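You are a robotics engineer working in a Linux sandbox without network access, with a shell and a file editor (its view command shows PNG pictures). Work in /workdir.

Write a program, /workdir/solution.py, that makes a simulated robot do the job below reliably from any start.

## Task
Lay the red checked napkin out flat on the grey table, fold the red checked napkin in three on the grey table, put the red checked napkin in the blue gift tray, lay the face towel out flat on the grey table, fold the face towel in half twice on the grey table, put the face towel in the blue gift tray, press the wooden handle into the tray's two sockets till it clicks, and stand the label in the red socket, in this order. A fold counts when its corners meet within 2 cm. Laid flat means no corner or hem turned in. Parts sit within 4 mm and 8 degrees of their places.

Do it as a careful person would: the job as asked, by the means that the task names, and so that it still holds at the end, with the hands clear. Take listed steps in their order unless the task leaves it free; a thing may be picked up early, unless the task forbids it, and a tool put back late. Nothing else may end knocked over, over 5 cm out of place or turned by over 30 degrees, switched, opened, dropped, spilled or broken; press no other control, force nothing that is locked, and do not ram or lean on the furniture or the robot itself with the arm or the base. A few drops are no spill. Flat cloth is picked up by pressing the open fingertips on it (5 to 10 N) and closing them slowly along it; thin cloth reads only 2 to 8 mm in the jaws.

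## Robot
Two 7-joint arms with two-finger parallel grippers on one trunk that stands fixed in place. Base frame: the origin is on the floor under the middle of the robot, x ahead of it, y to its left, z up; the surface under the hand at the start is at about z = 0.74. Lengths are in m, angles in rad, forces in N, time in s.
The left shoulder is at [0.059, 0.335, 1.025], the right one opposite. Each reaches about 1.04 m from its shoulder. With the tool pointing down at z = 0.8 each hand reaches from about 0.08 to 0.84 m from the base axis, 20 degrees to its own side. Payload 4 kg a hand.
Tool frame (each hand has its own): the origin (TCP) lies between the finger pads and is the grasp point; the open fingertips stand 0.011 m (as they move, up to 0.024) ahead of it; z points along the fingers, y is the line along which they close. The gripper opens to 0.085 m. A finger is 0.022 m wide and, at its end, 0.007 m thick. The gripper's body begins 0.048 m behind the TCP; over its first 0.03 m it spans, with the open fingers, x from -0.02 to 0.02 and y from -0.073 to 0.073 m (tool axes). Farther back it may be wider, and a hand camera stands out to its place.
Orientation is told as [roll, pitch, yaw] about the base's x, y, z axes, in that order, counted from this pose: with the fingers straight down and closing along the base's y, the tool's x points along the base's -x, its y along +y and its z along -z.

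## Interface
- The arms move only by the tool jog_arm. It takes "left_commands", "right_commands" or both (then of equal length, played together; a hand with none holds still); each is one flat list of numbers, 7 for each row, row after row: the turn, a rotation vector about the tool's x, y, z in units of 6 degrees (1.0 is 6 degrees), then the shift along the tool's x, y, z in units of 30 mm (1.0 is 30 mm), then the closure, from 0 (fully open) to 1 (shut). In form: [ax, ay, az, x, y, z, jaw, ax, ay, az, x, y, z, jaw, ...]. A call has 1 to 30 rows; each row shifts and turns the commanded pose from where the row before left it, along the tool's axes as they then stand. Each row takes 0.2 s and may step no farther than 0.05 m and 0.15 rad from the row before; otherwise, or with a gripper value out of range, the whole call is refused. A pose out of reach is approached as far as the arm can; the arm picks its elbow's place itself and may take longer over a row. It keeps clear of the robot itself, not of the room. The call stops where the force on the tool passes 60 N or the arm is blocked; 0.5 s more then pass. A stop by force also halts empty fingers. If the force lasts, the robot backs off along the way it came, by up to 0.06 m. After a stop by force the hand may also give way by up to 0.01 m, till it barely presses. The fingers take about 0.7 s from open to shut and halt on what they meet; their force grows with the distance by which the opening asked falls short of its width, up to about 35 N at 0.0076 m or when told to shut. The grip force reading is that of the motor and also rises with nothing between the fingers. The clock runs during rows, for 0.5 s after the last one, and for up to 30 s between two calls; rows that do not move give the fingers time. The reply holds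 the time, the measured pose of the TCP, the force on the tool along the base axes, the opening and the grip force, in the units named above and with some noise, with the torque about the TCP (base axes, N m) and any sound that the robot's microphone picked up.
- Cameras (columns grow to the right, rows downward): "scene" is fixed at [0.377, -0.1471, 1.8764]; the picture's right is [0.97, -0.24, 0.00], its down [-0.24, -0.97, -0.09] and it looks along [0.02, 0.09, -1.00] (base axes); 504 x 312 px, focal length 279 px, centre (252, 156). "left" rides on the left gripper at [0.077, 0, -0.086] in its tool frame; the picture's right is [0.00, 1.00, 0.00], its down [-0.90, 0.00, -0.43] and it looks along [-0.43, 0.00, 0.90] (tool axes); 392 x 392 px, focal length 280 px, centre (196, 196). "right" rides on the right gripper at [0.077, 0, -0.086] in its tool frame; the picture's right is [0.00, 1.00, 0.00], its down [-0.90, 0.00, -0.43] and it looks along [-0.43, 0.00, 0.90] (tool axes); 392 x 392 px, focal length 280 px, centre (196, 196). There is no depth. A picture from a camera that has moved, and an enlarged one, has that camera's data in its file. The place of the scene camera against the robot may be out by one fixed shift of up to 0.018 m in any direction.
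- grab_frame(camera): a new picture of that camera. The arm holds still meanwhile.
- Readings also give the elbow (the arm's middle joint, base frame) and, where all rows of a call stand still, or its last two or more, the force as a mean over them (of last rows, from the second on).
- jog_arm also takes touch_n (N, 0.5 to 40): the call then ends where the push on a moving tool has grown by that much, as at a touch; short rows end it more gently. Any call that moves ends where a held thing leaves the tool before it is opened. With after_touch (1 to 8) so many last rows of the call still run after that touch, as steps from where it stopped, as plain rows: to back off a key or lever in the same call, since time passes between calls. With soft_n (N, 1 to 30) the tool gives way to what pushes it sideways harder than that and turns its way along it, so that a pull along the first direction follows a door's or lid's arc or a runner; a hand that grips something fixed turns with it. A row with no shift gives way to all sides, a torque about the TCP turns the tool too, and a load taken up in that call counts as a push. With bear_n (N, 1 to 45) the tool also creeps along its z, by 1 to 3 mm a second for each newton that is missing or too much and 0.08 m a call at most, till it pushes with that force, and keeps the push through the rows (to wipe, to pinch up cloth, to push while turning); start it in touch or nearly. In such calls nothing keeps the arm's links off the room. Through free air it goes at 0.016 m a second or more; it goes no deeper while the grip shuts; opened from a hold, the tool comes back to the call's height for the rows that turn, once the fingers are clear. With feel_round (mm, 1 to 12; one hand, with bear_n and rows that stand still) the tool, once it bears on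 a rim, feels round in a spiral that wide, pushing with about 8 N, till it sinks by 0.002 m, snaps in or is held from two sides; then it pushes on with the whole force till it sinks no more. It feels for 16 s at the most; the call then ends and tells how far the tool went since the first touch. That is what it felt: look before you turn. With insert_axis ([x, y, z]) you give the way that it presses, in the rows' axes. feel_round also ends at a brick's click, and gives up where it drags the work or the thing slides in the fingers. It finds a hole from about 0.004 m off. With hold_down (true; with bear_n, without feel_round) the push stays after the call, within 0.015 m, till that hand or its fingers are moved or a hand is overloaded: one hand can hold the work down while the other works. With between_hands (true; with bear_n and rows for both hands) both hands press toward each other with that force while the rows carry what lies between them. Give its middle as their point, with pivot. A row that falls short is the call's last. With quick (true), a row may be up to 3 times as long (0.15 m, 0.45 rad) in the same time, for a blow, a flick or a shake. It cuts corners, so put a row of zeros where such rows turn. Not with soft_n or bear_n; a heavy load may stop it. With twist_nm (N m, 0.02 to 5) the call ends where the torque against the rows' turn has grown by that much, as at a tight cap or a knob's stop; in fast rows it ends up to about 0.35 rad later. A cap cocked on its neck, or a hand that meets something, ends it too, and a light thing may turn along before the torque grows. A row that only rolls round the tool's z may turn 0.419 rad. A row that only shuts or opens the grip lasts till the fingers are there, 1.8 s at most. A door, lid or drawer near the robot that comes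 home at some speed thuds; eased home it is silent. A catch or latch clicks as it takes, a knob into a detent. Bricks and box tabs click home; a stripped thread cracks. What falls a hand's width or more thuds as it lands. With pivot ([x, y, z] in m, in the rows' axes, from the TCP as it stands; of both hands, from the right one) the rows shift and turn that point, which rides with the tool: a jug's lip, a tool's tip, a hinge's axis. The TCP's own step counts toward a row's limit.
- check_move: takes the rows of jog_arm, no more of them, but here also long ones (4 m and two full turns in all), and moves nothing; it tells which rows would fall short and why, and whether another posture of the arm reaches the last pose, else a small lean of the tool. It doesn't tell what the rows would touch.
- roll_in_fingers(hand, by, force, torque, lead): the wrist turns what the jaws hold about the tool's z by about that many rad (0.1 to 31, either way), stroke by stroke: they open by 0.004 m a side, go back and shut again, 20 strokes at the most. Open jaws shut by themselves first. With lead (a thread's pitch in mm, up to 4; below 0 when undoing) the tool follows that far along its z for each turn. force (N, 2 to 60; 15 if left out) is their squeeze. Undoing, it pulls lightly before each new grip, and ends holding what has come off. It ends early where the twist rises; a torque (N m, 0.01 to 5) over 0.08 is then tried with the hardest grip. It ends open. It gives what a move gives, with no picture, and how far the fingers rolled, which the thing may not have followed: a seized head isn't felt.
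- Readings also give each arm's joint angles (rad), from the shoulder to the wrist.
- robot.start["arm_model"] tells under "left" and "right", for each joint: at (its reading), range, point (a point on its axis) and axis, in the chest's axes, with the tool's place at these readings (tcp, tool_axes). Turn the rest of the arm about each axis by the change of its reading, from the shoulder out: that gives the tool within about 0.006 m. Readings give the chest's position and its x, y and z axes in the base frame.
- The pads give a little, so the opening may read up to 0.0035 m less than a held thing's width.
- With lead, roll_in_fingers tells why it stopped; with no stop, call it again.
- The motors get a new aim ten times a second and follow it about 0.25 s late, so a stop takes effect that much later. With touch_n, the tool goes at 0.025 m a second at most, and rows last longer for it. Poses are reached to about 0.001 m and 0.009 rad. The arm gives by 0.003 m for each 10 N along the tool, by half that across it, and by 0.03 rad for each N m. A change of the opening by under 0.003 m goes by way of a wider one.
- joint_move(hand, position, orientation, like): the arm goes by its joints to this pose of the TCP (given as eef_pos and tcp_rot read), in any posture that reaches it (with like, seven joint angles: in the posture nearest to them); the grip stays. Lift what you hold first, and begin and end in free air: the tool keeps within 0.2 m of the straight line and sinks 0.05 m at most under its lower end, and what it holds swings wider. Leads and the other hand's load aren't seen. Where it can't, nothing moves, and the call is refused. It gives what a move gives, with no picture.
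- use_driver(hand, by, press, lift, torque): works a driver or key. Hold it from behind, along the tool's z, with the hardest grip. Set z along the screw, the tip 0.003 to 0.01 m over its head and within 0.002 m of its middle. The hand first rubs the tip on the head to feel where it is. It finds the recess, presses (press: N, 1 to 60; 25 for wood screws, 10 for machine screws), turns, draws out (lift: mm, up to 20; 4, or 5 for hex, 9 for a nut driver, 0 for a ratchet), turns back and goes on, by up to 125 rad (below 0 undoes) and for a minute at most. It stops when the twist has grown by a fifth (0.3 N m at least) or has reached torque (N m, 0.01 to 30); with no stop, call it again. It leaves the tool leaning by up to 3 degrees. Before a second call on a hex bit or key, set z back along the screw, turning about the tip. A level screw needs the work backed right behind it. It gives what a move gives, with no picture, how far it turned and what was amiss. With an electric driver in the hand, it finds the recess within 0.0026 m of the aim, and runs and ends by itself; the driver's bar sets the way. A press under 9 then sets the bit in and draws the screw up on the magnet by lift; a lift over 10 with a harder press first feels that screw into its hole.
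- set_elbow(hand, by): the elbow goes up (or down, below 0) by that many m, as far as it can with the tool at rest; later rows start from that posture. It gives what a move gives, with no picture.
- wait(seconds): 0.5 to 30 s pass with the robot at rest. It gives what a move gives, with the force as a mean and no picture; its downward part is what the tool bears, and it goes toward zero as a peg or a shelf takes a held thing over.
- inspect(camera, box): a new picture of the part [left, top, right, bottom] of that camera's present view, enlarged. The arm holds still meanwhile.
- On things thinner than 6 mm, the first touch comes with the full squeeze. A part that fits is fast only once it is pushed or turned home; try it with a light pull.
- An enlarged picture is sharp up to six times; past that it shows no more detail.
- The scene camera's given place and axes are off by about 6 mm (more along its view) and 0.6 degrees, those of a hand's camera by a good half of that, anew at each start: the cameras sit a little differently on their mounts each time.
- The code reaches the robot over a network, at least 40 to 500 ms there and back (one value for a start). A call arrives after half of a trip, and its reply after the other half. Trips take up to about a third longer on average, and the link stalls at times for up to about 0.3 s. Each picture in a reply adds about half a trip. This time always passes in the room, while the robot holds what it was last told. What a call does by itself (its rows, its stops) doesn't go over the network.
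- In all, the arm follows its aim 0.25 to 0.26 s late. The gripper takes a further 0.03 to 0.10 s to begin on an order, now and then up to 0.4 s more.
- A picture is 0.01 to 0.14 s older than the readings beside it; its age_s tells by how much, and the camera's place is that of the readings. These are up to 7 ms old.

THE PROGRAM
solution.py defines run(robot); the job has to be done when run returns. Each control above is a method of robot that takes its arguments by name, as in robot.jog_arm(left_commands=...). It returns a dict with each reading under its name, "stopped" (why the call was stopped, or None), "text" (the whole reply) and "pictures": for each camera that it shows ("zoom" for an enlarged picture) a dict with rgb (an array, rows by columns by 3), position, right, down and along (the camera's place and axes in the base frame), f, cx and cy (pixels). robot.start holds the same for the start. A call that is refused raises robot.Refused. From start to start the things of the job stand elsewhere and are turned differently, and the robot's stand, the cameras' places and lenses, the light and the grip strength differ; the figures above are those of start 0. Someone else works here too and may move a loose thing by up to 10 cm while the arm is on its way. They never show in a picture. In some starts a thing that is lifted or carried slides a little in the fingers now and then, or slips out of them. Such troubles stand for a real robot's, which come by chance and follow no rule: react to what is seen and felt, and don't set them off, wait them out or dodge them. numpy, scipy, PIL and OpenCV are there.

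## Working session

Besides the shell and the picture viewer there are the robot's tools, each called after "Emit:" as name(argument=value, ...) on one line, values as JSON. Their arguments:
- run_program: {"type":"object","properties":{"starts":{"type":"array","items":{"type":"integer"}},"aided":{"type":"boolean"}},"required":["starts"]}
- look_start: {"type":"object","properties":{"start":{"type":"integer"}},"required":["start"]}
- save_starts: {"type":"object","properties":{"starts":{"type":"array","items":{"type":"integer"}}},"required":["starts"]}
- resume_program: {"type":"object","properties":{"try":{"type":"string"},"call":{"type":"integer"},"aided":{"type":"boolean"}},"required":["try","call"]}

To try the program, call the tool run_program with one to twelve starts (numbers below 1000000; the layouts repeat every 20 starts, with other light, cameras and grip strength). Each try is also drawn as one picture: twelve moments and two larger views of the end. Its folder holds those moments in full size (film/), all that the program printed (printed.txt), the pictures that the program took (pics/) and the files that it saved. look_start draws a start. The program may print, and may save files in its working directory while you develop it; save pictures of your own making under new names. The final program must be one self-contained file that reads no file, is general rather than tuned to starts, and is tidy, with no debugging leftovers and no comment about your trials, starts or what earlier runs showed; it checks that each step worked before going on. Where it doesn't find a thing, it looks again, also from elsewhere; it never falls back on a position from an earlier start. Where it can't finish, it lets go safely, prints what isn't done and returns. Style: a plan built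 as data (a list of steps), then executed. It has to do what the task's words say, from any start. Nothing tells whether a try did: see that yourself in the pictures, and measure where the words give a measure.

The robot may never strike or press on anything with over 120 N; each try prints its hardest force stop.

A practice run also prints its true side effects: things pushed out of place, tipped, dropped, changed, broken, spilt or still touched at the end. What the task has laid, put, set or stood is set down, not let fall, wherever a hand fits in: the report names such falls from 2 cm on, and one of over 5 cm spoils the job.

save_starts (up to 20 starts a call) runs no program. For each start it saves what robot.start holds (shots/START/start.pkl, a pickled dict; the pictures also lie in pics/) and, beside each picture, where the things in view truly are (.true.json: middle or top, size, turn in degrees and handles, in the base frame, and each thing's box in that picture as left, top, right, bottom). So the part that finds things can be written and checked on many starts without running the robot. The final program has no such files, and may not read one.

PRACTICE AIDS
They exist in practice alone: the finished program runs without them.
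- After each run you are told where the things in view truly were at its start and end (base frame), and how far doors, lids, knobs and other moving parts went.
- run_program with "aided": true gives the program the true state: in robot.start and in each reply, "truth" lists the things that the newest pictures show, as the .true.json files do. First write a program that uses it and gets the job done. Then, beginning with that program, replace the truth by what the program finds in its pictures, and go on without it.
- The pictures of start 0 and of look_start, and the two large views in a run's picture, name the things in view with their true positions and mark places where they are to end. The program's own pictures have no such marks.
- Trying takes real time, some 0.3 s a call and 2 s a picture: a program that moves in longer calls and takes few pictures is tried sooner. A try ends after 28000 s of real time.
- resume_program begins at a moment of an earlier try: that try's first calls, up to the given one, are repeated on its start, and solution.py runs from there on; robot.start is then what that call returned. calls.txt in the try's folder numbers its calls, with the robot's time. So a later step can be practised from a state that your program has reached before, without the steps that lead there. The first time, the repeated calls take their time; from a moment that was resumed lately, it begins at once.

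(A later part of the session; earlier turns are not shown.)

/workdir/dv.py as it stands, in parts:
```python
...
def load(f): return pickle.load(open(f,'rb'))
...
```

```bash
cd /workdir && cat src/52_spread.py src/90_dev.py body_033.py build.sh
```

```text
Lay = namedtuple("Lay", "trail tip trust turned")     # where a laid cloth trails, the tip it was held by, if that is a corner
Choice = namedtuple("Choice", "worth bites whole_hem trust")
SHORTEST_HEM = 0.112                          # that both hands can pinch side by side


class Spreading(ClothWork):
    """Turns a heap into a flat square, by taking it up at the best corners and hems that show and drawing it out."""

    awkward = False                           # whether it has been found to lie where it cannot be pinched

    def settle(self, hands):
        self.arms.hold({h: 0 for h in hands}, 4)

    def lay_by_tip(self, hand, yaw, trust):
        """Lets the cloth hang from this hand and draws it along the table."""
        arms, x, y = self.arms, 0.45, self.lane - 0.16
        here = arms.aim[hand]
        length = self.cloth.side * 1.41 - 0.045
        start = fingertips_at((x, y), TABLE_Z + length + 0.02, yaw)
        if here[1] < y:                       # out of the tray, it has to hang clear of the rim first
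            path = [np.r_[here[:2], start[2] + 0.08, here[3], 0, 0], shifted(start, dz=0.08)]
        else:
            path = [shifted(here, dz=np.clip(start[2] - here[2], 0, 0.2)),
                    np.r_[here[:2] * 0.7 + start[:2] * 0.3, start[2] + 0.03, here[3] * 0.7 + yaw * 0.3, 0, 0]]
        arms.move({hand: path + [shifted(start, dz=0.03)]}, speed=0.2)
        state(arms, 'hang', [hand])
        if arms.holding(hand):
            self.settle([hand])
            arms.move({hand: [start] + [fingertips_at((x, y + length * np.sin(t)), TABLE_Z + 0.012 + (length + 0.008) * (1 - t / QUARTER), yaw)
                                        for t in np.linspace(0, QUARTER, 6)[1:]]}, speed=0.14)
        self.at = np.array([x, self.lane + 0.02])
        trust *= arms.holding(hand)
        self.let_go([hand])
        return Lay(-LEFT, np.array([x, y + length + 0.02]), trust, False)

    def carry(self, stations, **options):
        poses = [side_by_side(np.array(s[0]), *s[1:]) for s in stations]
        return self.arms.move({h: [p[h] for p in poses] for h in HANDS}, **options)

    def spacing(self):
        return np.linalg.norm(tips_of(self.arms.measured("left")) - tips_of(self.arms.measured("right")))

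    def lay_by_hem(self, grip, whole_hem, turn_over):
        """Lifts the cloth by two points of its rim, pulls it taut and draws it out over the table."""
        arms, side = self.arms, self.cloth.side
        left, right = (tips_of(arms.aim[h])[:2] for h in HANDS)
        middle, spacing = (left + right) / 2, np.linalg.norm(left - right)
        turn = nearest_turn(bearing(left - right) - QUARTER, 0)
        twists = np.array([arms.aim[h][3] - turn - SIDE[h] * QUARTER for h in HANDS])
        way = np.sign(heading(turn + twists[0]) @ grip.bites["left"].inward) * (1 if turn_over else -1)
        centre, top = np.array([0.49, self.lane]), TABLE_Z + side + 0.06
        self.carry([(middle + (centre - middle) * t * t, TABLE_Z + 0.1 + (top - TABLE_Z - 0.1) * min(1, 1.5 * t),
                     turn * (1 - t), spacing, twists * (1 - t)) for t in np.linspace(0, 1, 7)], speed=0.18)
        if not whole_hem and len(arms.holders()) == 2:
            self.carry([(centre, top, 0, s) for s in np.linspace(spacing, side * 1.45, 5)[1:]], speed=0.025, touch_n=3)
            log('stretched', spacing, self.spacing())
            spacing = self.spacing() - 0.008
            self.carry([(centre, top, 0, spacing)])
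        state(arms, 'hang')
        y = self.lane + max(0.0, spacing - side) / 2
        length = side if spacing < side * 1.05 else side * 0.8
        start, end = (0.34, 0.385 + length) if way > 0 else (0.68, (0.62 if whole_hem else 0.645) - min(length, 0.263))
        if len(arms.holders()) == 2:
            self.carry([((start, y), top, 0, spacing)], speed=0.15)
            self.settle(HANDS)
        if len(arms.holders()) == 2:
            path = [(start + (end - start) * np.sin(t), 0.02 + (length - 0.02) * (1 - t / QUARTER)) for t in np.linspace(0, QUARTER, 6)]
            self.carry([((x, y), TABLE_Z + z, 0, spacing) for x, z in path + [(end, self.cloth.thickness + 0.005)]], speed=0.13)
            state(arms, 'down')
        held = arms.holders()
        if len(held) == 1 and arms.aim[held[0]][2] > TABLE_Z + 0.06:
            arms.move({other(held[0]): self.worker.parked(other(held[0]))}, {other(held[0]): FULL_OPENING})
            return self.lay_by_tip(held[0], 0.0, 0.6)
        self.at = np.array([0.5, y])
        if len(held) == 2 and not turn_over:
            self.press_open(grip, HANDS)
        self.let_go(HANDS)
        return Lay(-way * AHEAD, None, 0.0, turn_over)

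    def hem_trust(self, outline, corner, k, length):
        """From 0 to 1: how likely this stretch of the rim is a hem and not a crease."""
        inward = left_of(corner.ways[k]) * (1, -1)[k]
        return outline.along_checks(corner.at, corner.ways[k], max(length, 0.02), inward) if self.cloth.checked else 0.85

    def corner_trust(self, outline, lay):
        """From 0 to 1 for each tip of the outline: how likely it is a corner of the cloth."""
        trust = {}
        for c in outline.corners:
            hems = [self.hem_trust(outline, c, k, min(c.lengths[k], 0.045)) for k in (0, 1)]
            trust[c] = max(c.squareness * np.sqrt(hems[0] * hems[1]), 0.1)
            if lay and lay.tip is not None:
                if (outline.ring @ lay.trail).max() - c.at @ lay.trail < 0.01:
                    trust[c] = max(trust[c], 0.35)
                if np.linalg.norm(c.at - lay.tip) < 0.04:
                    trust[c] = max(trust[c], 0.7 * lay.trust)
        return trust

    def hem_choices(self, outline, trust):
        """Ways to take the cloth up by a corner and a second point of its hem."""
        side = self.cloth.side
        for c, k in itertools.product(outline.corners, (0, 1)):
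            run, length = c.runs[k], c.lengths[k]
            if not 0.04 < length < side + 0.02:
                continue
            way = unit(run[-1] - c.at) if length > SHORTEST_HEM else c.ways[k]
            inward = left_of(way) * (1, -1)[k]
            partner = max([trust[d] for d in outline.corners if np.linalg.norm(d.at - run[-1]) < 0.02], default=0)
            share = min(length / side, 1)
            worth = np.sqrt(trust[c] * self.hem_trust(outline, c, k, length)) * (0.1 + 0.6 * share + 0.6 * partner * share ** 8)
            second = c.at + way * (max(length, SHORTEST_HEM) - 0.016)
            for depth in (0.0, 0.01, 0.02, 0.03):
                if outline.covers(second + np.outer(depth + np.array([0.006, 0.02, 0.04]), inward)):
                    bites = [Bite(c.at + way * 0.016, inward), Bite(second + inward * depth, inward)]
                    yield Choice(worth * (1 - 8 * depth), bites, share > 0.96, trust[c])
                    break

    def choices(self, outline, lay):
        """The ways to take the cloth up: by one tip, by a hem, or by two corners."""
        side, trust = self.cloth.side, self.corner_trust(outline, lay)
        tips = {c: Bite(c.at + c.inward * 0.012, c.inward) for c in outline.corners}
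        spread = np.clip((outline.area / side ** 2 - 0.3) / 0.3, 0, 1)
        found = [Choice(1e-4, [Bite(outline.middle - way * 0.024, way)], False, 0.0) for way in (AHEAD, LEFT)]
        for c, tip in tips.items():
            worth = 0.07 + 0.07 * trust[c] + 0.04 * (outline.middle - c.at) @ c.inward / side
            again = lay and lay.tip is not None and np.linalg.norm(c.at - lay.tip) < 0.04
            found.append(Choice(worth * (1 - 0.7 * spread) * (0.6 if again else 1), [tip], False, trust[c]))
        if outline.area < 0.24 * side ** 2 or self.base != TABLE_Z or outline.middle[1] > self.lane + 0.2:
            return found
        found += self.hem_choices(outline, trust)
        for c, d in itertools.combinations(outline.corners, 2):
            span = np.linalg.norm(c.at - d.at) / side
            if 0.35 < span < 1.03:
                found.append(Choice((0.45 + 0.4 * span) * trust[c] * trust[d], [tips[c], tips[d]], False, trust[c]))
        return found

    def best_grip(self, outline, lay, whim):
        """The most promising choice that the hands can reach. Some chance keeps it from repeating a vain one."""
        def rated(choice):
            places = np.array([b.at for b in choice.bites])
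            worth = choice.worth * (1 - 0.2 * unit(places[0] - places[-1])[0] ** 2) * np.exp(whim * self.worker.chance.normal())
            if lay and lay.tip is None and (places @ lay.trail).max() < (outline.ring @ lay.trail).min() + 0.04:
                worth *= 0.1 if lay.turned else 0.6
            elif lay and lay.turned and (places @ lay.trail).min() < (outline.ring @ lay.trail).min() + 0.04:
                worth *= 0.4
            return choice._replace(worth=worth)

        best = None
        for choice in sorted(map(rated, self.choices(outline, lay)), key=lambda c: -c.worth):
            if best and choice.worth < best[1].worth:
                break
            bites = choice.bites
            grip = self.lifting_grip(bites, self.cloth.pinch) if len(bites) == 2 else self.one_hand_grip(bites[0], self.cloth.pinch)
            if grip is not None:
                worth = choice.worth * (1 - 0.8 * max(abs(p[4]) for p in grip.poses.values()) * (len(bites) == 1))
                if not best or worth > best[1].worth:
                    best = grip, choice._replace(worth=worth)
        if not best:
            raise StepFailed("no hand can reach the " + self.cloth.name)
        choice = best[1]; bites = choice.bites
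        log('choice', choice.worth, [np.round(b.at, 3).tolist() for b in bites], choice.whole_hem, choice.trust, whim)
        draw(outline, [b.at + b.inward * d for b in bites for d in (0, 0.02)], 'o')
        return best

    def take_up_and_lay(self, outline, lay, whim, turn_over):
        """One round of unfolding."""
        grip, choice = self.best_grip(outline, lay, whim)
        if not self.take(grip, 3, self.cloth.wad) and not all(map(self.arms.holding, grip.poses)):
            self.let_go(grip.poses)
            return None
        self.base, self.parts = TABLE_Z, (1, 1)
        if len(grip.poses) == 2:
            if turn_over: log('#flip')
            return self.lay_by_hem(grip, choice.whole_hem, turn_over)
        (hand, p), = grip.poses.items()
        yaw = 0.0 if self.inner_side(grip, hand) < 0 else np.pi
        if lay and lay.tip is not None and np.linalg.norm(lay.tip - p[:2]) < 0.07:
            yaw = self.worker.chance.uniform(0.6, 2.6)
        return self.lay_by_tip(hand, SIDE[hand] * max(yaw, 0.3 * (hand == "right")), choice.trust)

    def slide(self, edge, tucks):
        """Draws the cloth over the table by fingertips pressed on one hem, which pulls out pleats and sets it square."""
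        arms, outward = self.arms, -np.sign(edge.inward[0])
        goal = np.array([0.672 if outward > 0 else 0.337, self.lane])
        insets = [0.02 + max([1.41 * np.linalg.norm(b - a) for a, b in tucks if np.linalg.norm(a - end) < 0.01], default=0) for end in edge.ends]
        grip = self.steady_grip(edge.bites(insets), PRESS, goal - edge.middle)
        draw(self._o, [b.at for b in edge.bites(insets)], 'o'); log('#slide')
        if grip is None or not self.come_over(grip):
            return
        self.press_on(grip.poses, PRESS)
        ends = {h: goal + SIDE[h] * LEFT * (np.linalg.norm(b.at - edge.middle) + 0.002) for h, b in grip.bites.items()}
        arms.move({h: shifted(arms.aim[h], *(spot_of(Bite(ends[h], -outward * AHEAD), PRESS) - spot_of(b, PRESS)))
                   for h, b in grip.bites.items()}, speed=0.05, bear_n=PRESS.force)
        state(arms, 'slid')
        arms.move({h: shifted(arms.aim[h], dz=0.12) for h in HANDS})
        self.at = self.at + goal - edge.middle

    def turn_out(self, place, rim):
        """One finger holds the cloth down while the other one catches a turned-in flap, lifts it over and presses it out."""
        hinge, inward = np.clip(np.linalg.norm(rim - place) + 0.003, 0.014, 0.036), unit(rim - place)
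        travel = 2 * hinge + 0.007
        pinch = Pinch(np.clip(0.083 - travel, 0.004, 0.024), travel + 0.005, 4, 0)
        grip = self.one_hand_grip(Bite(place, inward), pinch)
        draw(self._o, [place, rim], 'o'); log('#rub%.0f' % (np.linalg.norm(rim - place) * 1000), grip is not None)
        if grip is None or not self.come_over(grip):
            return
        self.press_on(grip.poses, pinch)
        (hand, p), = grip.poses.items()
        gone = np.linspace(0, travel, int(travel / 0.0036) + 1)[1:]
        rise = np.interp(gone, [0.011, 0.5 * hinge + 0.009, hinge + 0.006, 1.5 * hinge + 0.005, travel], [0, 0.4, 0.6, 0.45, -0.04]) * min(hinge, 0.022)
        rolls = -self.inner_side(grip, hand) * np.arcsin(rise / (pinch.gap + gone + 0.007))
        held, offset = place + inward * (pinch.margin + pinch.gap), self.arms.aim[hand] - p
        track = [fingertips_at(held - inward * gap / 2 * np.cos(roll), self.top(), p[3], p[4], roll, gap) + offset
                 for gap, roll in zip(pinch.gap + gone, rolls)]
        self.arms.play({hand: track + track[-1:] * 4}, {hand: np.r_[pinch.gap + gone, [pinch.gap + travel] * 4]}, bear_n=pinch.force)
        state(self.arms, 'rubbed', [hand])
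        self.arms.move({hand: shifted(self.arms.aim[hand], dz=0.12)})

    def is_flat(self, outline, slack):
        side = self.cloth.side
        return outline.area > (0.97 - 5 * slack) * side ** 2 and all(
            abs(e.length - side) < 0.01 + slack and e.fault < FLAT_WITHIN + slack for e in outline.edges())

    def is_in_lane(self, outline):
        far = outline.edge(AHEAD)
        return abs(far.inward[1]) < 0.2 and abs(outline.middle[1] - self.lane) < 0.035 and outline.middle[0] > 0.458 and far.middle[0] < 0.686

    def spread(self):
        """Goes on until the cloth is seen to lie flat and square in the lane."""
        lay, slid, tried, best, vain = None, False, [], 0.0, 0
        for count in range(80):
            outline = self._o = self.outline or self.look()
            flat, share = self.is_flat(outline, np.interp(count, [20, 60], [0, 0.003])), outline.area / self.cloth.side ** 2
            if flat and self.is_in_lane(outline) and (count or not self.awkward):
                draw(outline, [], 'o')
                self.base, self.parts, self.awkward = TABLE_Z, (1, 1), False
                return
            if self.worker.is_out_of_time():
                break
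            self.outline = None
            trail = lay.trail if lay and lay.tip is None else AHEAD * np.sign(0.51 - outline.middle[0]) if flat else None
            tucks, turned = outline.tucks() if share > 0.78 else [], bool(lay and lay.turned)
            fresh = [(a, b) for a, b in tucks if len(tried) < 5 and not any(
                np.linalg.norm(a - c) < 0.025 and abs(np.linalg.norm(b - a) - np.linalg.norm(d - c)) < 0.004 for c, d in tried)]
            if not slid and not turned and trail is not None and share > 0.8 and abs(outline.edge(trail).inward[1]) < 0.5:
                self.slide(outline.edge(trail), tucks)
                slid = True
            elif fresh and (turned or share > 0.87):
                for tuck in fresh:
                    self.turn_out(*tuck)
                tried += fresh
            else:
                best, vain = max(best, share), 0 if share > best + 0.02 else vain + 1
                small = any(np.linalg.norm(a - b) < 0.028 for a, b in tucks)
                turn_over = bool(tried and tucks) and not turned and (small or vain > 0) and share > 0.92
                lay = self.take_up_and_lay(outline, lay, min(0.05 + 0.04 * vain, 0.25), turn_over)
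                slid, tried = False, []
        raise StepFailed("the %s does not come to lie flat" % self.cloth.name)



# ---- development helpers
import pickle, time
_T0 = time.time()
V = dict()
def log(*a):
    with open('log.txt', 'a') as f:
        print('%5.0f' % (time.time() - _T0), *[np.round(x, 4).tolist() if isinstance(x, (np.ndarray, float)) else x for x in a], file=f)
def state(A, tag='', hands=HANDS):
    r = A.reading
    for h in hands:
        e = A.measured(h) - A.aim[h]
        log(tag, h, 't', r['time'], 'p', np.round(A.measured(h), 3), 'err', np.round(e * 1000, 1), 'F', r[h + '_ft_force'], 'open', r[h + '_opening'], 'q', np.round(r[h + '_joint angles'], 1), (r['stopped'] or '')[:40], ' '.join(l[:200] for l in r['text'].split('\n') if 'out of reach' in l and l.startswith(h)))
def truth(r, name):
    t = r.get('truth') or []
    if isinstance(t, dict): t = t['things']
    return [x for x in t if x['name'] == name]
def snap(A, cam, name=None, box=None):
    r = A.note(A.robot.grab_frame(camera=cam) if box is None else A.robot.inspect(camera=cam, box=box))
    p = r['pictures'][cam if box is None else 'zoom']
    if name: pickle.dump((p, {k: v for k, v in r.items() if k != 'pictures'}), open(name + '.pkl', 'wb'))
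    return p
LAYOUTS={0: [0.485, 0.245, 1.071, 0.433, -0.154, 1.101], 1: [0.44, 0.134, 1.06, 0.422, -0.183, 1.065], 2: [0.439, 0.138, 1.091, 0.48, -0.256, 1.003], 3: [0.517, 0.169, 1.043, 0.438, -0.141, 1.051], 4: [0.485, 0.246, 1.078, 0.5, -0.212, 1.016], 5: [0.437, 0.143, 1.089, 0.508, -0.193, 1.023], 6: [0.439, 0.137, 1.061, 0.417, -0.194, 1.072], 7: [0.407, 0.213, 1.084, 0.509, -0.19, 1.044], 8: [0.486, 0.243, 1.037, 0.498, -0.218, 1.026], 9: [0.51, 0.185, 1.012, 0.409, -0.21, 1.083], 10: [0.43, 0.163, 1.068, 0.429, -0.166, 1.098], 11: [0.498, 0.218, 1.06, 0.481, -0.253, 1.054], 12: [0.499, 0.214, 0.995, 0.478, -0.259, 1.062], 13: [0.411, 0.207, 1.095, 0.478, -0.259, 1.012], 14: [0.482, 0.252, 0.995, 0.49, -0.236, 1.042], 15: [0.509, 0.19, 1.032, 0.477, -0.261, 1.008], 16: [0.483, 0.25, 1.05, 0.416, -0.195, 1.099], 17: [0.518, 0.164, 1.019, 0.42, -0.187, 1.096], 18: [0.505, 0.201, 1.028, 0.506, -0.198, 1.006], 19: [0.419, 0.189, 1.071, 0.429, -0.167, 1.071]}
def which(robot):
    v=np.array(robot.start['left_eef_pos']+robot.start['right_eef_pos'])
    return min(LAYOUTS,key=lambda i:np.linalg.norm(v-LAYOUTS[i]))
_N = [0]
def keep_view(view, reading):
    _N[0] += 1
    import copy
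    v = dict(view.__dict__); v['rgb'] = v['rgb'].astype(np.uint8)
    pickle.dump((v, {k: x for k, x in reading.items() if k != 'pictures'}), open('v%03d.pkl' % _N[0], 'wb'))
def load_view(f):
    v, r = pickle.load(open(f, 'rb')); o = View.__new__(View); o.__dict__.update(v); o.rgb = o.rgb.astype(np.float32); return o, r
def draw(o, extra=(), name=None):
    m = o.map; im = np.clip(m.rgb, 0, 255).astype(np.uint8).copy()
    c = lambda p: tuple(int(round(v)) for v in m.cell(p)[::-1])
    for p in o.ring[::4]: cv2.circle(im, c(p), 0, (0, 0, 0))
    for k in o.corners:
        col = (0, 160, 0) if k.squareness > 0.5 else (255, 0, 255)
        if k.squareness > 0.3:
            for r in k.runs: cv2.line(im, c(k.at), c(r[-1]), (0, 0, 255), 1)
        cv2.circle(im, c(k.at), 4, col, 1); cv2.putText(im, '%d' % (k.squareness * 100), c(k.at - k.inward * 0.014 + [0.004, -0.008]), 0, 0.4, col, 1)
    for p in extra: cv2.circle(im, c(p), 3, (0, 255, 255), -1)
    if name: cv2.imwrite('%s_%03d.png' % (name, _N[0]), im[..., ::-1])
    return im

def cached_calibration(W):
    import os
    C = pickle.load(open('/workdir/calib.pkl', 'rb')) if os.path.exists('/workdir/calib.pkl') else {}
    for k, (p, e) in C.items():
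        if np.allclose(p, W.robot.start['pictures']['scene']['position'], atol=2e-4):
            W.mount = dict(left=e[0], right=e[1]); log('cached', k); return
    for h in HANDS: W.calibrate(h)
def guarded(f):
    def run(robot):
        try: f(robot)
        except Exception:
            import traceback; t = traceback.format_exc(); log(t); print('CRASH', t.strip().split('\n')[-1][:100])
    return run
def variant():
    import fcntl, json
    with open('/workdir/queue.txt', 'r+') as f:
        fcntl.flock(f, fcntl.LOCK_EX); ls = f.read().strip().split('\n'); f.seek(0); f.truncate(); f.write('\n'.join(ls[1:] or ls))
    v = eval('dict(%s)' % ls[0]); log('variant', v); V.update(v); return v
def resumed(robot, k):
    log('keys', list(robot.start))
    s0 = pickle.load(open('/workdir/shots/%d/start.pkl' % (k % 20), 'rb'))
    for key in s0:
        if key not in robot.start: robot.start[key] = s0[key]
    W = Worker(robot); e = pickle.load(open('/workdir/calib.pkl', 'rb'))[k][1]; W.mount = dict(left=e[0], right=e[1])
    W.blocks = {'t': Block((0.492, -0.415), 0, 0.37, 0.246, 0.797), 'h': Block((0.76, -0.11), QUARTER, 0.313, 0.05, 0.89)}
    return W

def true_corners(F,o=None,tag='true'):
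    t=truth(F.arms.reading,F.cloth.name)
    if not t: return
    C=np.array(t[0]['corners']); out=[]
    if o is not None and o.area>0.8*F.cloth.side**2:
        for p in C:
            e=min(o.edges(),key=lambda e:np.linalg.norm(e.ends[0]-p[:2])); d=p[:2]-e.ends[0]
            out.append('(%.0f %.0f z%.0f)'%(d@e.way*1e3,d@e.inward*1e3,p[2]*1e3-740))
    elif o is not None and F.layers>1:
        e=[o.edge(w) for w in (AHEAD,-AHEAD,LEFT,-LEFT)]
        for p in C: out.append('(%s z%.0f)'%(' '.join('%.0f'%((p[:2]-k.middle)@k.inward*1e3) for k in e),p[2]*1e3-740))
    log(tag,*out,C.tolist(),'top',t[0]['top_z'])
def set_blocks(W,r):
    for t in r['truth']['things'] if isinstance(r['truth'],dict) else r['truth']:
        if t['name'] in ('trimmings holder','tray handle','label','gift tray','woven caddy'):
            W.blocks[t['name']]=Block(t['centre'],np.radians(t['yaw']),t['size'][0],t['size'][1],t['foot_top_z'][1])
def push_holder(W):
    A=W.arms
    H=truth(W.robot.start,'trimmings holder')[0]; c=np.array(H['centre'][:2]); a=np.radians(H['yaw'])+QUARTER
    goal=np.array([0.765,-0.11])
    at=lambda c,a,back,z=0.747: fingertips_at(c-heading(a)*(0.031+back),z,a,-0.5,0,FULL_OPENING)
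    W.go({'right':[at(c,a,0.02,0.98),at(c,a,0.02)]})
    goal[1]=c[1]+np.clip(goal[1]-c[1],-0.3*(goal[0]-c[0]),0.3*(goal[0]-c[0]))
    A.move({'right':[at(c,a,0),at(goal,0,0)]},speed=0.06,spin=0.2); state(A,'pushed',['right'])
    A.move({'right':[at(goal,0,0.03),at(goal,0,0.08,0.95)]})
    W.blocks['woven caddy']=Block((0.84,0.39),QUARTER,0.22,0.12,0.85); set_blocks(W,W.robot.start)
    W.blocks['trimmings holder']=Block(goal,QUARTER,0.313,0.05,0.765); W.blocks['tray handle']=Block(goal,QUARTER,0.313,0.014,0.892); W.blocks.pop('label')
def compare(T,name,b):
    ts=truth(T.arms.reading,name)
    if b is None or not ts: return log('cmp',name,b and b.middle,'no truth')
    t=min(ts,key=lambda t:np.linalg.norm(t['centre'][:2]-b.middle)); c=b.at(-0.0075) if name=='gift tray' else b.middle
    log('cmp',name,b.middle,round(np.degrees(b.angle),1),'err',np.round((c-t['centre'][:2])*1000,1),round(np.degrees(nearest_turn(b.angle-np.radians(t['yaw']),0,QUARTER)),1),round(b.length,3),round(b.width,3))
def oblique(F,xy,outward,hand,yaw,tag,r=0.05,z=0.75,d=0.22,h=0.2):
    W=F.worker; t=np.r_[xy,z]
    W.go({hand:camera_at(t+np.r_[unit(outward)*d,h],t,yaw)},{hand:FULL_OPENING})
    W.close_up(hand,t,r); log('#'+tag,_N[0])
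def record(F):
    o=F.outline; log('#top',_N[0])
    if not V.get('record'): return
    if F.parts==(2,2) and F.base==TABLE_Z:
        oblique(F,min(o.edge(-LEFT).ends,key=lambda p:p[0]),-LEFT-0.5*AHEAD,'right',-0.3,'stack',0.04)
    elif F.parts==(2,2):
        oblique(F,max(o.edge(-AHEAD).ends,key=lambda p:p[1]),-AHEAD+0.3*LEFT,'right',-1.57,'stack',0.04,0.76,d=0.15,h=0.22)
    elif F.parts==(3,1) and F.base==TABLE_Z:
        for s in (1,-1): oblique(F,o.edge(s*LEFT).middle,s*LEFT,'left' if s>0 else 'right',0.5*s,'end',0.06,d=0.22 if s>0 else 0.17,h=0.2)
    elif F.parts==(3,1):
        for s in (1,-1): oblique(F,o.edge(s*AHEAD).middle,s*AHEAD+0.3*LEFT,'right',-1.57,'end',0.06,0.75,d=0.1,h=0.26)
import sys,glob
class Enough(BaseException): pass
def start_number(robot):
    for f in glob.glob('/workdir/shots/*/pics/000_scene.json'):
        if np.allclose(__import__('json').load(open(f))['position'],robot.start['pictures']['scene']['position'],atol=3e-4): return int(f.split('/')[3])
MODES={0:('N',[0.72,0.62,0.8]),1:('N',[0.62,0.76,0.9]),2:('N',[0.85,0.68,0.56]),3:('T',[0.72,0.62,0.8]),4:('T',[0.66,0.76,0.58]),5:('T',[0.75,0.85,0.62]),
       6:('F',[0.62,0.72,0.56,0.9,0.59]),7:('F',[0.58,0.86,0.66,0.53,0.78])}
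def adjusted(W, plan):
    V.update(record=True)
    k=start_number(W.robot); mode,pend=MODES.get(k,('C',[])); pend=list(pend); log('#mode',k,mode)
    move=PartWork.move
    def dropping(self,path,hand='right',**o):
        if pend and self.part is LABEL and sys._getframe(1).f_code.co_name=='feel_in' and o.get('speed')==0.12 and W.arms.reading['time']<740:
            P=np.vstack([self.arms.aim[hand],np.atleast_2d(path)]); s=np.r_[0,np.cumsum(np.linalg.norm(np.diff(P[:,:3],axis=0),axis=1)+1e-6)]
            t=pend.pop(0)*s[-1]; path=sampled(P,s,np.r_[s[1:][s[1:]<t],t])
            self.arms.move({hand:path},**o); self.arms.hold({hand:0.03},2); self.arms.hold({hand:0},2); log('#drop',path[-1])
            path=path[-1]
        return move(self,path,hand,**o)
    PartWork.move=dropping
    go=Worker.go
    def timed(self,*a,**k):
        if self.arms.reading['time']>(900 if mode!='C' else 860): raise Enough()
        return go(self,*a,**k)
    Worker.go=timed
    am=Arms.move
    def filming(self,*a,**k):
        f=sys._getframe(1)
        if f.f_code.co_name=='release' and f.f_locals['gap']<0.05 and self.gap['left']<0.08:
            for h in HANDS: W.picture(h,[96,192,296,392])
            log('#rel',_N[0])
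        return am(self,*a,**k)
    Arms.move=filming
    head=[plan[0],Step('calibrate',lambda:cached_calibration(W)),plan[3]]
    if mode=='C':
        def again():
            if W.arms.reading['time']>700: raise Enough()
            raise StepFailed('second cycle')
        return head+plan[4:8]+[Step('again',again,9,3)]
    return head+{'N':plan[4:8],'T':plan[4:5]+plan[8:12],'F':[]}[mode]+plan[12:15]
_run=guarded(run)
def run(robot):
    try: _run(robot)
    except Enough: log('#enough')
#!/bin/bash
# usage: build.sh body.py  -> solution.py and sol.py
cat src/[1-8]*.py src/90_dev.py > sol.py
[ -n "$1" ] && cat sol.py $1 > solution.py
python3 -m py_compile sol.py solution.py
```

```bash
cd /workdir && for k in 0 1 2 3 4 5 6 7; do echo "== $k"; grep -n -A8 "stand the label" runs/034_start$k/log.txt | grep -E "gripped|lifted|cmp trimm" | head -4 | cut -c1-260; grep -E "gripped|lifted" runs/034_start$k/log.txt | grep -v "^.*left" | awk '$0 ~ /0\.8[2-9]/' | head -6 | cut -c1-240; done; cat runs/034_start4/printed.txt | tail -30
```

```text
== 0
272- 1572 cmp trimmings holder [0.6103, -0.1151] no truth
274- 1578 gripped right t 702.3 p [0.611, 0.02, 0.826, -1.58, -0.003, -0.003] err [0.1, 0.1, -0.4, -2.2, -3.0, -3.0] F [0.5, 0.8, 0.4] open 0.0049 q [0.4, 1.1, -0.6, 0.9, 0.5, 1.3, 0.7]  
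286- 1608 cmp trimmings holder [0.6104, -0.1149] no truth
301- 1650 cmp trimmings holder [0.6104, -0.1148] no truth
 1527 gripped right t 652.8 p [0.61, -0.141, 0.886, -1.578, -0.008, -0.007] err [-1.5, -1.4, -0.1, 3.2, -8.0, -7.0] F [-0.3, -1.3, 0.7] open 0.0067 q [0.1, 0.9, -0.6, 1.2, 0.4, 1.2, 0.9]  
 1578 gripped right t 702.3 p [0.611, 0.02, 0.826, -1.58, -0.003, -0.003] err [0.1, 0.1, -0.4, -2.2, -3.0, -3.0] F [0.5, 0.8, 0.4] open 0.0049 q [0.4, 1.1, -0.6, 0.9, 0.5, 1.3, 0.7]  
 1580 lifted right t 704.1 p [0.612, 0.019, 0.86, -1.58, -0.003, -0.003] err [0.4, -0.7, -0.6, -2.2, -3.0, -3.0] F [0.4, -0.2, -0.1] open 0.0049 q [0.4, 1.1, -0.6, 0.8, 0.5, 1.4, 0.8]  
== 1
219- 1337 cmp trimmings holder [0.6104, -0.1121] no truth
220- 1344 gripped right t 565.4 p [0.609, 0.023, 0.828, -1.567, 0.005, -0.002] err [-1.6, -0.1, 1.9, 3.8, 5.0, -2.0] F [-1.1, 1.3, 1.0] open 0.0029 q [0.4, 1.1, -0.5, 0.9, 0.5, 1.3, 0.8]  
221- 1345 lifted right t 567.1 p [0.61, 0.023, 0.862, -1.567, 0.002, 0.002] err [-0.9, -0.2, 1.5, 3.8, 2.0, 2.0] F [0.1, -1.5, -2.4] open 0.0029 q [0.4, 1.0, -0.6, 0.9, 0.5, 1.3, 0.8]  
233- 1407 cmp trimmings holder [0.526, -0.1977] no truth
 1298 gripped right t 516.6 p [0.61, -0.138, 0.884, -1.572, -0.002, -0.007] err [-0.6, -0.8, -1.7, -1.2, -2.0, -7.0] F [-0.4, -0.7, 0.1] open 0.0065 q [0.1, 0.9, -0.6, 1.2, 0.5, 1.2, 0.9]  
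 1344 gripped right t 565.4 p [0.609, 0.023, 0.828, -1.567, 0.005, -0.002] err [-1.6, -0.1, 1.9, 3.8, 5.0, -2.0] F [-1.1, 1.3, 1.0] open 0.0029 q [0.4, 1.1, -0.5, 0.9, 0.5, 1.3, 0.8]  
 1345 lifted right t 567.1 p [0.61, 0.023, 0.862, -1.567, 0.002, 0.002] err [-0.9, -0.2, 1.5, 3.8, 2.0, 2.0] F [0.1, -1.5, -2.4] open 0.0029 q [0.4, 1.0, -0.6, 0.9, 0.5, 1.3, 0.8]  
 1609 lifted right t 830.9 p [0.463, -0.141, 0.891, -0.159, -0.009, -0.032] err [0.6, -3.3, -0.0, -2.9, -6.5, -6.5] F [-0.2, -0.2, 0.3] open 0.0049 q [-0.1, 0.6, -0.8, 1.7, 0.6, 1.0, 2.0]  
== 2
186-  966 cmp trimmings holder [0.6111, -0.1104] no truth
201- 1036 cmp trimmings holder [0.6115, -0.1118] no truth
268- 1357 cmp trimmings holder [0.6115, -0.1117] no truth
  898 gripped right t 361.7 p [0.611, -0.135, 0.885, -1.583, -0.007, -0.005] err [-0.5, -0.5, -0.6, -2.1, -7.0, -5.0] F [-0.2, 0.5, 0.0] open 0.007 q [0.1, 0.9, -0.6, 1.2, 0.4, 1.2, 0.9]  
  974 gripped right t 425.5 p [0.613, 0.025, 0.828, -1.58, 0.005, -0.002] err [0.5, 0.4, 2.2, 1.0, 5.0, -2.0] F [0.7, 0.5, 2.2] open 0.0031 q [0.4, 1.1, -0.5, 0.9, 0.5, 1.3, 0.8]  
  977 lifted right t 427.3 p [0.614, 0.025, 0.861, -1.58, 0.005, 0.0] err [1.2, 0.1, 0.4, 1.0, 5.0, 0.0] F [-0.1, 0.3, -0.4] open 0.003 q [0.4, 1.1, -0.5, 0.8, 0.5, 1.4, 0.8]  
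 1428 lifted right t 765.0 p [0.379, -0.41, 0.874, -1.841, -0.002, -0.232] err [-0.1, -0.8, 1.1, -1.0, 0.0, 0.0] F [0.4, 0.1, 0.6] open 0.0047 q [-0.8, 0.6, -0.8, 1.9, 0.4, 1.1, 1.1]  
== 3
166-  890 cmp trimmings holder [0.6105, -0.1111] no truth
168-  897 gripped right t 397.3 p [0.612, 0.023, 0.828, -1.567, -0.003, 0.004] err [1.1, -1.1, 2.5, 6.6, -3.0, 4.0] F [-0.8, 0.5, 0.9] open 0.0026 q [0.4, 1.1, -0.5, 0.9, 0.5, 1.3, 0.8]  
215- 1150 cmp trimmings holder [0.6112, -0.1108] no truth
269- 1395 cmp trimmings holder [0.6114, -0.1115] no truth
  832 gripped right t 340.7 p [0.61, -0.136, 0.887, -1.574, 0.004, -0.002] err [-0.4, 0.5, 1.4, 2.6, 4.0, -2.0] F [-0.7, 0.2, -0.6] open 0.0069 q [0.1, 0.9, -0.6, 1.2, 0.5, 1.2, 0.9]  
  897 gripped right t 397.3 p [0.612, 0.023, 0.828, -1.567, -0.003, 0.004] err [1.1, -1.1, 2.5, 6.6, -3.0, 4.0] F [-0.8, 0.5, 0.9] open 0.0026 q [0.4, 1.1, -0.5, 0.9, 0.5, 1.3, 0.8]  
  899 lifted right t 399.1 p [0.612, 0.024, 0.864, -1.567, -0.003, 0.005] err [0.6, -0.4, 2.8, 6.6, -3.0, 5.0] F [0.2, 0.3, 0.4] open 0.0026 q [0.4, 1.0, -0.6, 0.8, 0.5, 1.4, 0.8]  
 1007 lifted right t 468.2 p [0.44, -0.406, 0.877, -0.293, -0.257, -0.122] err [-1.6, -1.8, 1.1, 5.6, -0.3, -2.7] F [0.6, 1.0, 0.3] open 0.0051 q [-0.8, 0.6, -1.1, 2.2, 1.1, 0.8, 1.9]  
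== 4
146-  777 cmp trimmings holder [0.6124, -0.1118] no truth
147-  786 gripped right t 365.8 p [0.611, 0.024, 0.827, -1.567, 0.0, -0.004] err [-0.2, 0.9, 1.2, -4.0, 0.0, -4.0] F [0.0, 0.1, 0.6] open 0.005 q [0.4, 1.1, -0.6, 0.9, 0.5, 1.3, 0.8]  
237- 1177 cmp trimmings holder [0.5331, -0.1923] no truth
  710 gripped right t 310.4 p [0.612, -0.137, 0.884, -1.566, -0.006, 0.004] err [-0.4, -1.2, -1.5, -0.0, -6.0, 4.0] F [-0.2, 0.1, 0.3] open 0.0069 q [0.1, 0.9, -0.6, 1.2, 0.5, 1.2, 0.9]  
  786 gripped right t 365.8 p [0.611, 0.024, 0.827, -1.567, 0.0, -0.004] err [-0.2, 0.9, 1.2, -4.0, 0.0, -4.0] F [0.0, 0.1, 0.6] open 0.005 q [0.4, 1.1, -0.6, 0.9, 0.5, 1.3, 0.8]  
  789 lifted right t 367.8 p [0.611, 0.023, 0.861, -1.565, 0.009, -0.005] err [-0.3, 0.1, -0.2, -2.0, 9.0, -5.0] F [0.2, -0.4, -1.9] open 0.0029 q [0.4, 1.1, -0.6, 0.8, 0.5, 1.3, 0.8]  
== 5
203- 1070 cmp trimmings holder [0.6108, -0.1136] no truth
204- 1079 gripped right t 499.1 p [0.612, 0.02, 0.826, -1.576, 0.0, 0.003] err [0.3, -1.3, 0.1, 0.8, 0.0, 3.0] F [-0.3, -0.1, 1.2] open 0.0048 q [0.4, 1.1, -0.6, 0.9, 0.5, 1.3, 0.8]  
205- 1082 lifted right t 501.1 p [0.612, 0.021, 0.861, -1.576, 0.002, 0.005] err [0.8, -0.8, 0.4, 0.8, 2.0, 5.0] F [0.1, -0.3, 0.6] open 0.0048 q [0.4, 1.0, -0.6, 0.8, 0.5, 1.3, 0.8]  
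240- 1250 cmp trimmings holder [0.6113, -0.113] no truth
  987 gripped right t 423.5 p [0.61, -0.138, 0.887, -1.576, 0.0, -0.005] err [-1.4, 0.3, 1.3, -1.6, 0.0, -5.0] F [0.9, -0.3, -0.4] open 0.0069 q [0.1, 0.9, -0.6, 1.2, 0.5, 1.2, 0.9]  
 1079 gripped right t 499.1 p [0.612, 0.02, 0.826, -1.576, 0.0, 0.003] err [0.3, -1.3, 0.1, 0.8, 0.0, 3.0] F [-0.3, -0.1, 1.2] open 0.0048 q [0.4, 1.1, -0.6, 0.9, 0.5, 1.3, 0.8]  
 1082 lifted right t 501.1 p [0.612, 0.021, 0.861, -1.576, 0.002, 0.005] err [0.8, -0.8, 0.4, 0.8, 2.0, 5.0] F [0.1, -0.3, 0.6] open 0.0048 q [0.4, 1.0, -0.6, 0.8, 0.5, 1.3, 0.8]  
 1208 lifted right t 622.1 p [0.42, -0.376, 0.871, -2.81, 0.356, -0.091] err [0.2, -0.6, -0.4, 0.0, 0.4, 2.4] F [0.2, 0.4, -0.1] open 0.0045 q [-0.9, 0.4, -0.6, 2.3, -0.2, 0.3, 0.9]  
== 6
53-  158 cmp trimmings holder [0.6086, -0.1105] no truth
54-  169 gripped right t 132.6 p [0.611, 0.024, 0.828, -1.576, 0.0, -0.004] err [2.3, -0.5, 2.2, -5.1, 0.0, -4.0] F [-1.3, -0.1, 1.9] open 0.0029 q [0.3, 1.1, -0.8, 0.9, 0.7, 1.4, 0.7]  
55-  172 lifted right t 134.4 p [0.611, 0.024, 0.862, -1.576, 0.0, -0.002] err [2.7, 0.0, 0.6, -5.1, 0.0, -2.0] F [0.4, 0.5, 0.0] open 0.0029 q [0.3, 1.1, -0.8, 0.8, 0.7, 1.4, 0.7]  
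65-  233 cmp trimmings holder [0.6094, -0.1101] no truth
   79 gripped right t 70.8 p [0.608, -0.135, 0.884, -1.57, -0.002, -0.003] err [-1.1, -0.2, -1.7, 0.8, -2.0, -3.0] F [0.7, -0.1, -0.4] open 0.0066 q [-0.0, 0.9, -0.8, 1.2, 0.6, 1.3, 0.8]  
  169 gripped right t 132.6 p [0.611, 0.024, 0.828, -1.576, 0.0, -0.004] err [2.3, -0.5, 2.2, -5.1, 0.0, -4.0] F [-1.3, -0.1, 1.9] open 0.0029 q [0.3, 1.1, -0.8, 0.9, 0.7, 1.4, 0.7]  
  172 lifted right t 134.4 p [0.611, 0.024, 0.862, -1.576, 0.0, -0.002] err [2.7, 0.0, 0.6, -5.1, 0.0, -2.0] F [0.4, 0.5, 0.0] open 0.0029 q [0.3, 1.1, -0.8, 0.8, 0.7, 1.4, 0.7]  
== 7
80-  255 cmp trimmings holder [0.609, -0.1087] no truth
81-  265 gripped right t 223.5 p [0.608, 0.026, 0.826, -1.569, 0.0, 0.003] err [-0.6, -0.4, 0.2, 1.2, 0.0, 3.0] F [0.3, 0.9, 0.6] open 0.0046 q [0.4, 1.1, -0.5, 0.9, 0.4, 1.3, 0.8]  
82-  268 lifted right t 225.5 p [0.608, 0.027, 0.861, -1.567, 0.0, 0.003] err [-0.7, 0.7, 0.2, 3.2, 0.0, 3.0] F [0.1, -0.2, 0.3] open 0.0046 q [0.4, 1.0, -0.5, 0.8, 0.4, 1.3, 0.8]  
92-  337 cmp trimmings holder [0.6092, -0.1082] no truth
   90 gripped right t 83.9 p [0.61, -0.133, 0.884, -1.574, 0.0, -0.005] err [0.7, -0.4, -1.5, -3.2, 0.0, -5.0] F [0.4, -0.5, -0.8] open 0.0072 q [0.1, 0.9, -0.6, 1.2, 0.4, 1.2, 0.9]  
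  265 gripped right t 223.5 p [0.608, 0.026, 0.826, -1.569, 0.0, 0.003] err [-0.6, -0.4, 0.2, 1.2, 0.0, 3.0] F [0.3, 0.9, 0.6] open 0.0046 q [0.4, 1.1, -0.5, 0.9, 0.4, 1.3, 0.8]  
  268 lifted right t 225.5 p [0.608, 0.027, 0.861, -1.567, 0.0, 0.003] err [-0.7, 0.7, 0.2, 3.2, 0.0, 3.0] F [0.1, -0.2, 0.3] open 0.0046 q [0.4, 1.0, -0.5, 0.8, 0.4, 1.3, 0.8]  
  634 lifted right t 509.1 p [0.417, -0.4, 0.868, -0.406, -0.017, -0.002] err [0.6, 0.0, 0.5, 1.0, 0.0, -2.0] F [0.1, -0.4, -0.2] open 0.0049 q [-1.0, 0.7, -1.2, 2.0, 0.8, 1.0, 2.1]  
  791 gripped right t 656.0 p [0.452, -0.146, 0.898, -3.147, -0.004, -0.777] err [2.3, -1.0, -2.5, -5.6, -4.0, 3.0] F [-0.7, 0.4, 0.4] open 0.0028 q [-0.5, 0.6, -0.6, 2.0, -0.7, 0.7, 0.6]  
Could not stand the label in the red socket: the label slipped out of the fingers.
Could not stand the label in the red socket: the label is not to be picked up again.
```

```bash
cd /workdir && python3 - <<'E'
import json
for k in (0,4):
    t=json.load(open('shots/%d/pics/000_scene.true.json'%k))
    ts=t['things'] if isinstance(t,dict) else t
    for x in ts:
        if x['name'] in ('label','trimmings holder','tray handle'): print(x)
E
cat lab.py; ls runs | tail -60
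```

```text
{'name': 'label', 'centre': [0.584, 0.062, 0.79], 'size': [0.05, 0.005, 0.09], 'yaw': -76.0, 'tilt': 2, 'foot_top_z': [0.744, 0.836], 'box': [285, 112, 293, 125]}
{'name': 'tray handle', 'centre': [0.62, -0.093, 0.819], 'size': [0.235, 0.007, 0.147], 'yaw': -76.0, 'tilt': 3, 'foot_top_z': [0.745, 0.892], 'box': [291, 128, 323, 182]}
{'name': 'trimmings holder', 'centre': [0.617, -0.069, 0.752], 'size': [0.313, 0.05, 0.024], 'yaw': -76.0, 'tilt': 0, 'foot_top_z': [0.74, 0.764], 'box': [278, 114, 327, 187]}
{'name': 'label', 'centre': [0.588, 0.031, 0.79], 'size': [0.05, 0.005, 0.09], 'yaw': -76.0, 'tilt': 2, 'foot_top_z': [0.744, 0.836]}
{'name': 'tray handle', 'centre': [0.623, -0.124, 0.819], 'size': [0.235, 0.007, 0.147], 'yaw': -76.0, 'tilt': 3, 'foot_top_z': [0.745, 0.892], 'box': [280, 164, 297, 221]}
{'name': 'trimmings holder', 'centre': [0.62, -0.1, 0.752], 'size': [0.313, 0.05, 0.024], 'yaw': -76.0, 'tilt': 0, 'foot_top_z': [0.74, 0.764], 'box': [274, 151, 304, 226]}
import sys,re
for k in sys.argv[2:]:
    on=False; out=[]
    for l in open(f'runs/{sys.argv[1]}_start{k}/log.txt'):
        l=l[6:].strip()
        if l.startswith('#drop') or 'label slipped' in l: on=True
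        if not on: continue
        nums=[float(x) for x in re.findall(r'-?\d+\.?\d*',l)]
        if l.startswith('#pose'): out.append('P%d %.2f (%.3f %.3f %.3f) d(%.1f %.1f %.1f) nz%.1f'%(*nums[:8],nums[10]))
        elif l.startswith('#hold'): out.append('\n   HOLD %s (%.3f %.3f %.3f|%.1f %.2f %.2f) %s'%(l.split()[1][0],*nums[:6],'head' if '] None 0.0' in l else ''))
        elif re.match('touch|pinched|gripped|laid|lifted',l): out.append(l.split()[0]+' t%.0f z%.3f o'%(nums[0],nums[3])+re.search(r'open (\S+)',l)[1])
        elif l.startswith('#drop'): out.append('\nDROP (%.3f %.3f)'%tuple(nums[:2]))
        elif l.startswith('#failed') or l.startswith('STOP'): out.append(l[:60])
    print('==',k,' '.join(out))
029_start104
029_start120
029_start121
029_start122
029_start125
029_start127
029_start130
029_start131
029_start132
029_start134
029_start136
029_start137
030_start140
030_start142
030_start143
030_start146
030_start148
030_start149
030_start153
030_start154
030_start155
030_start156
030_start158
030_start159
031_start0
031_start1
031_start140
031_start153
031_start2
031_start3
031_start4
031_start5
031_start6
031_start7
031_start8
031_start9
032_start161
032_start164
032_start165
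032_start167
032_start169
032_start170
032_start171
032_start172
032_start175
032_start177
032_start178
032_start179
034_start0
034_start1
034_start161
034_start164
034_start165
034_start167
034_start2
034_start3
034_start4
034_start5
034_start6
034_start7
```

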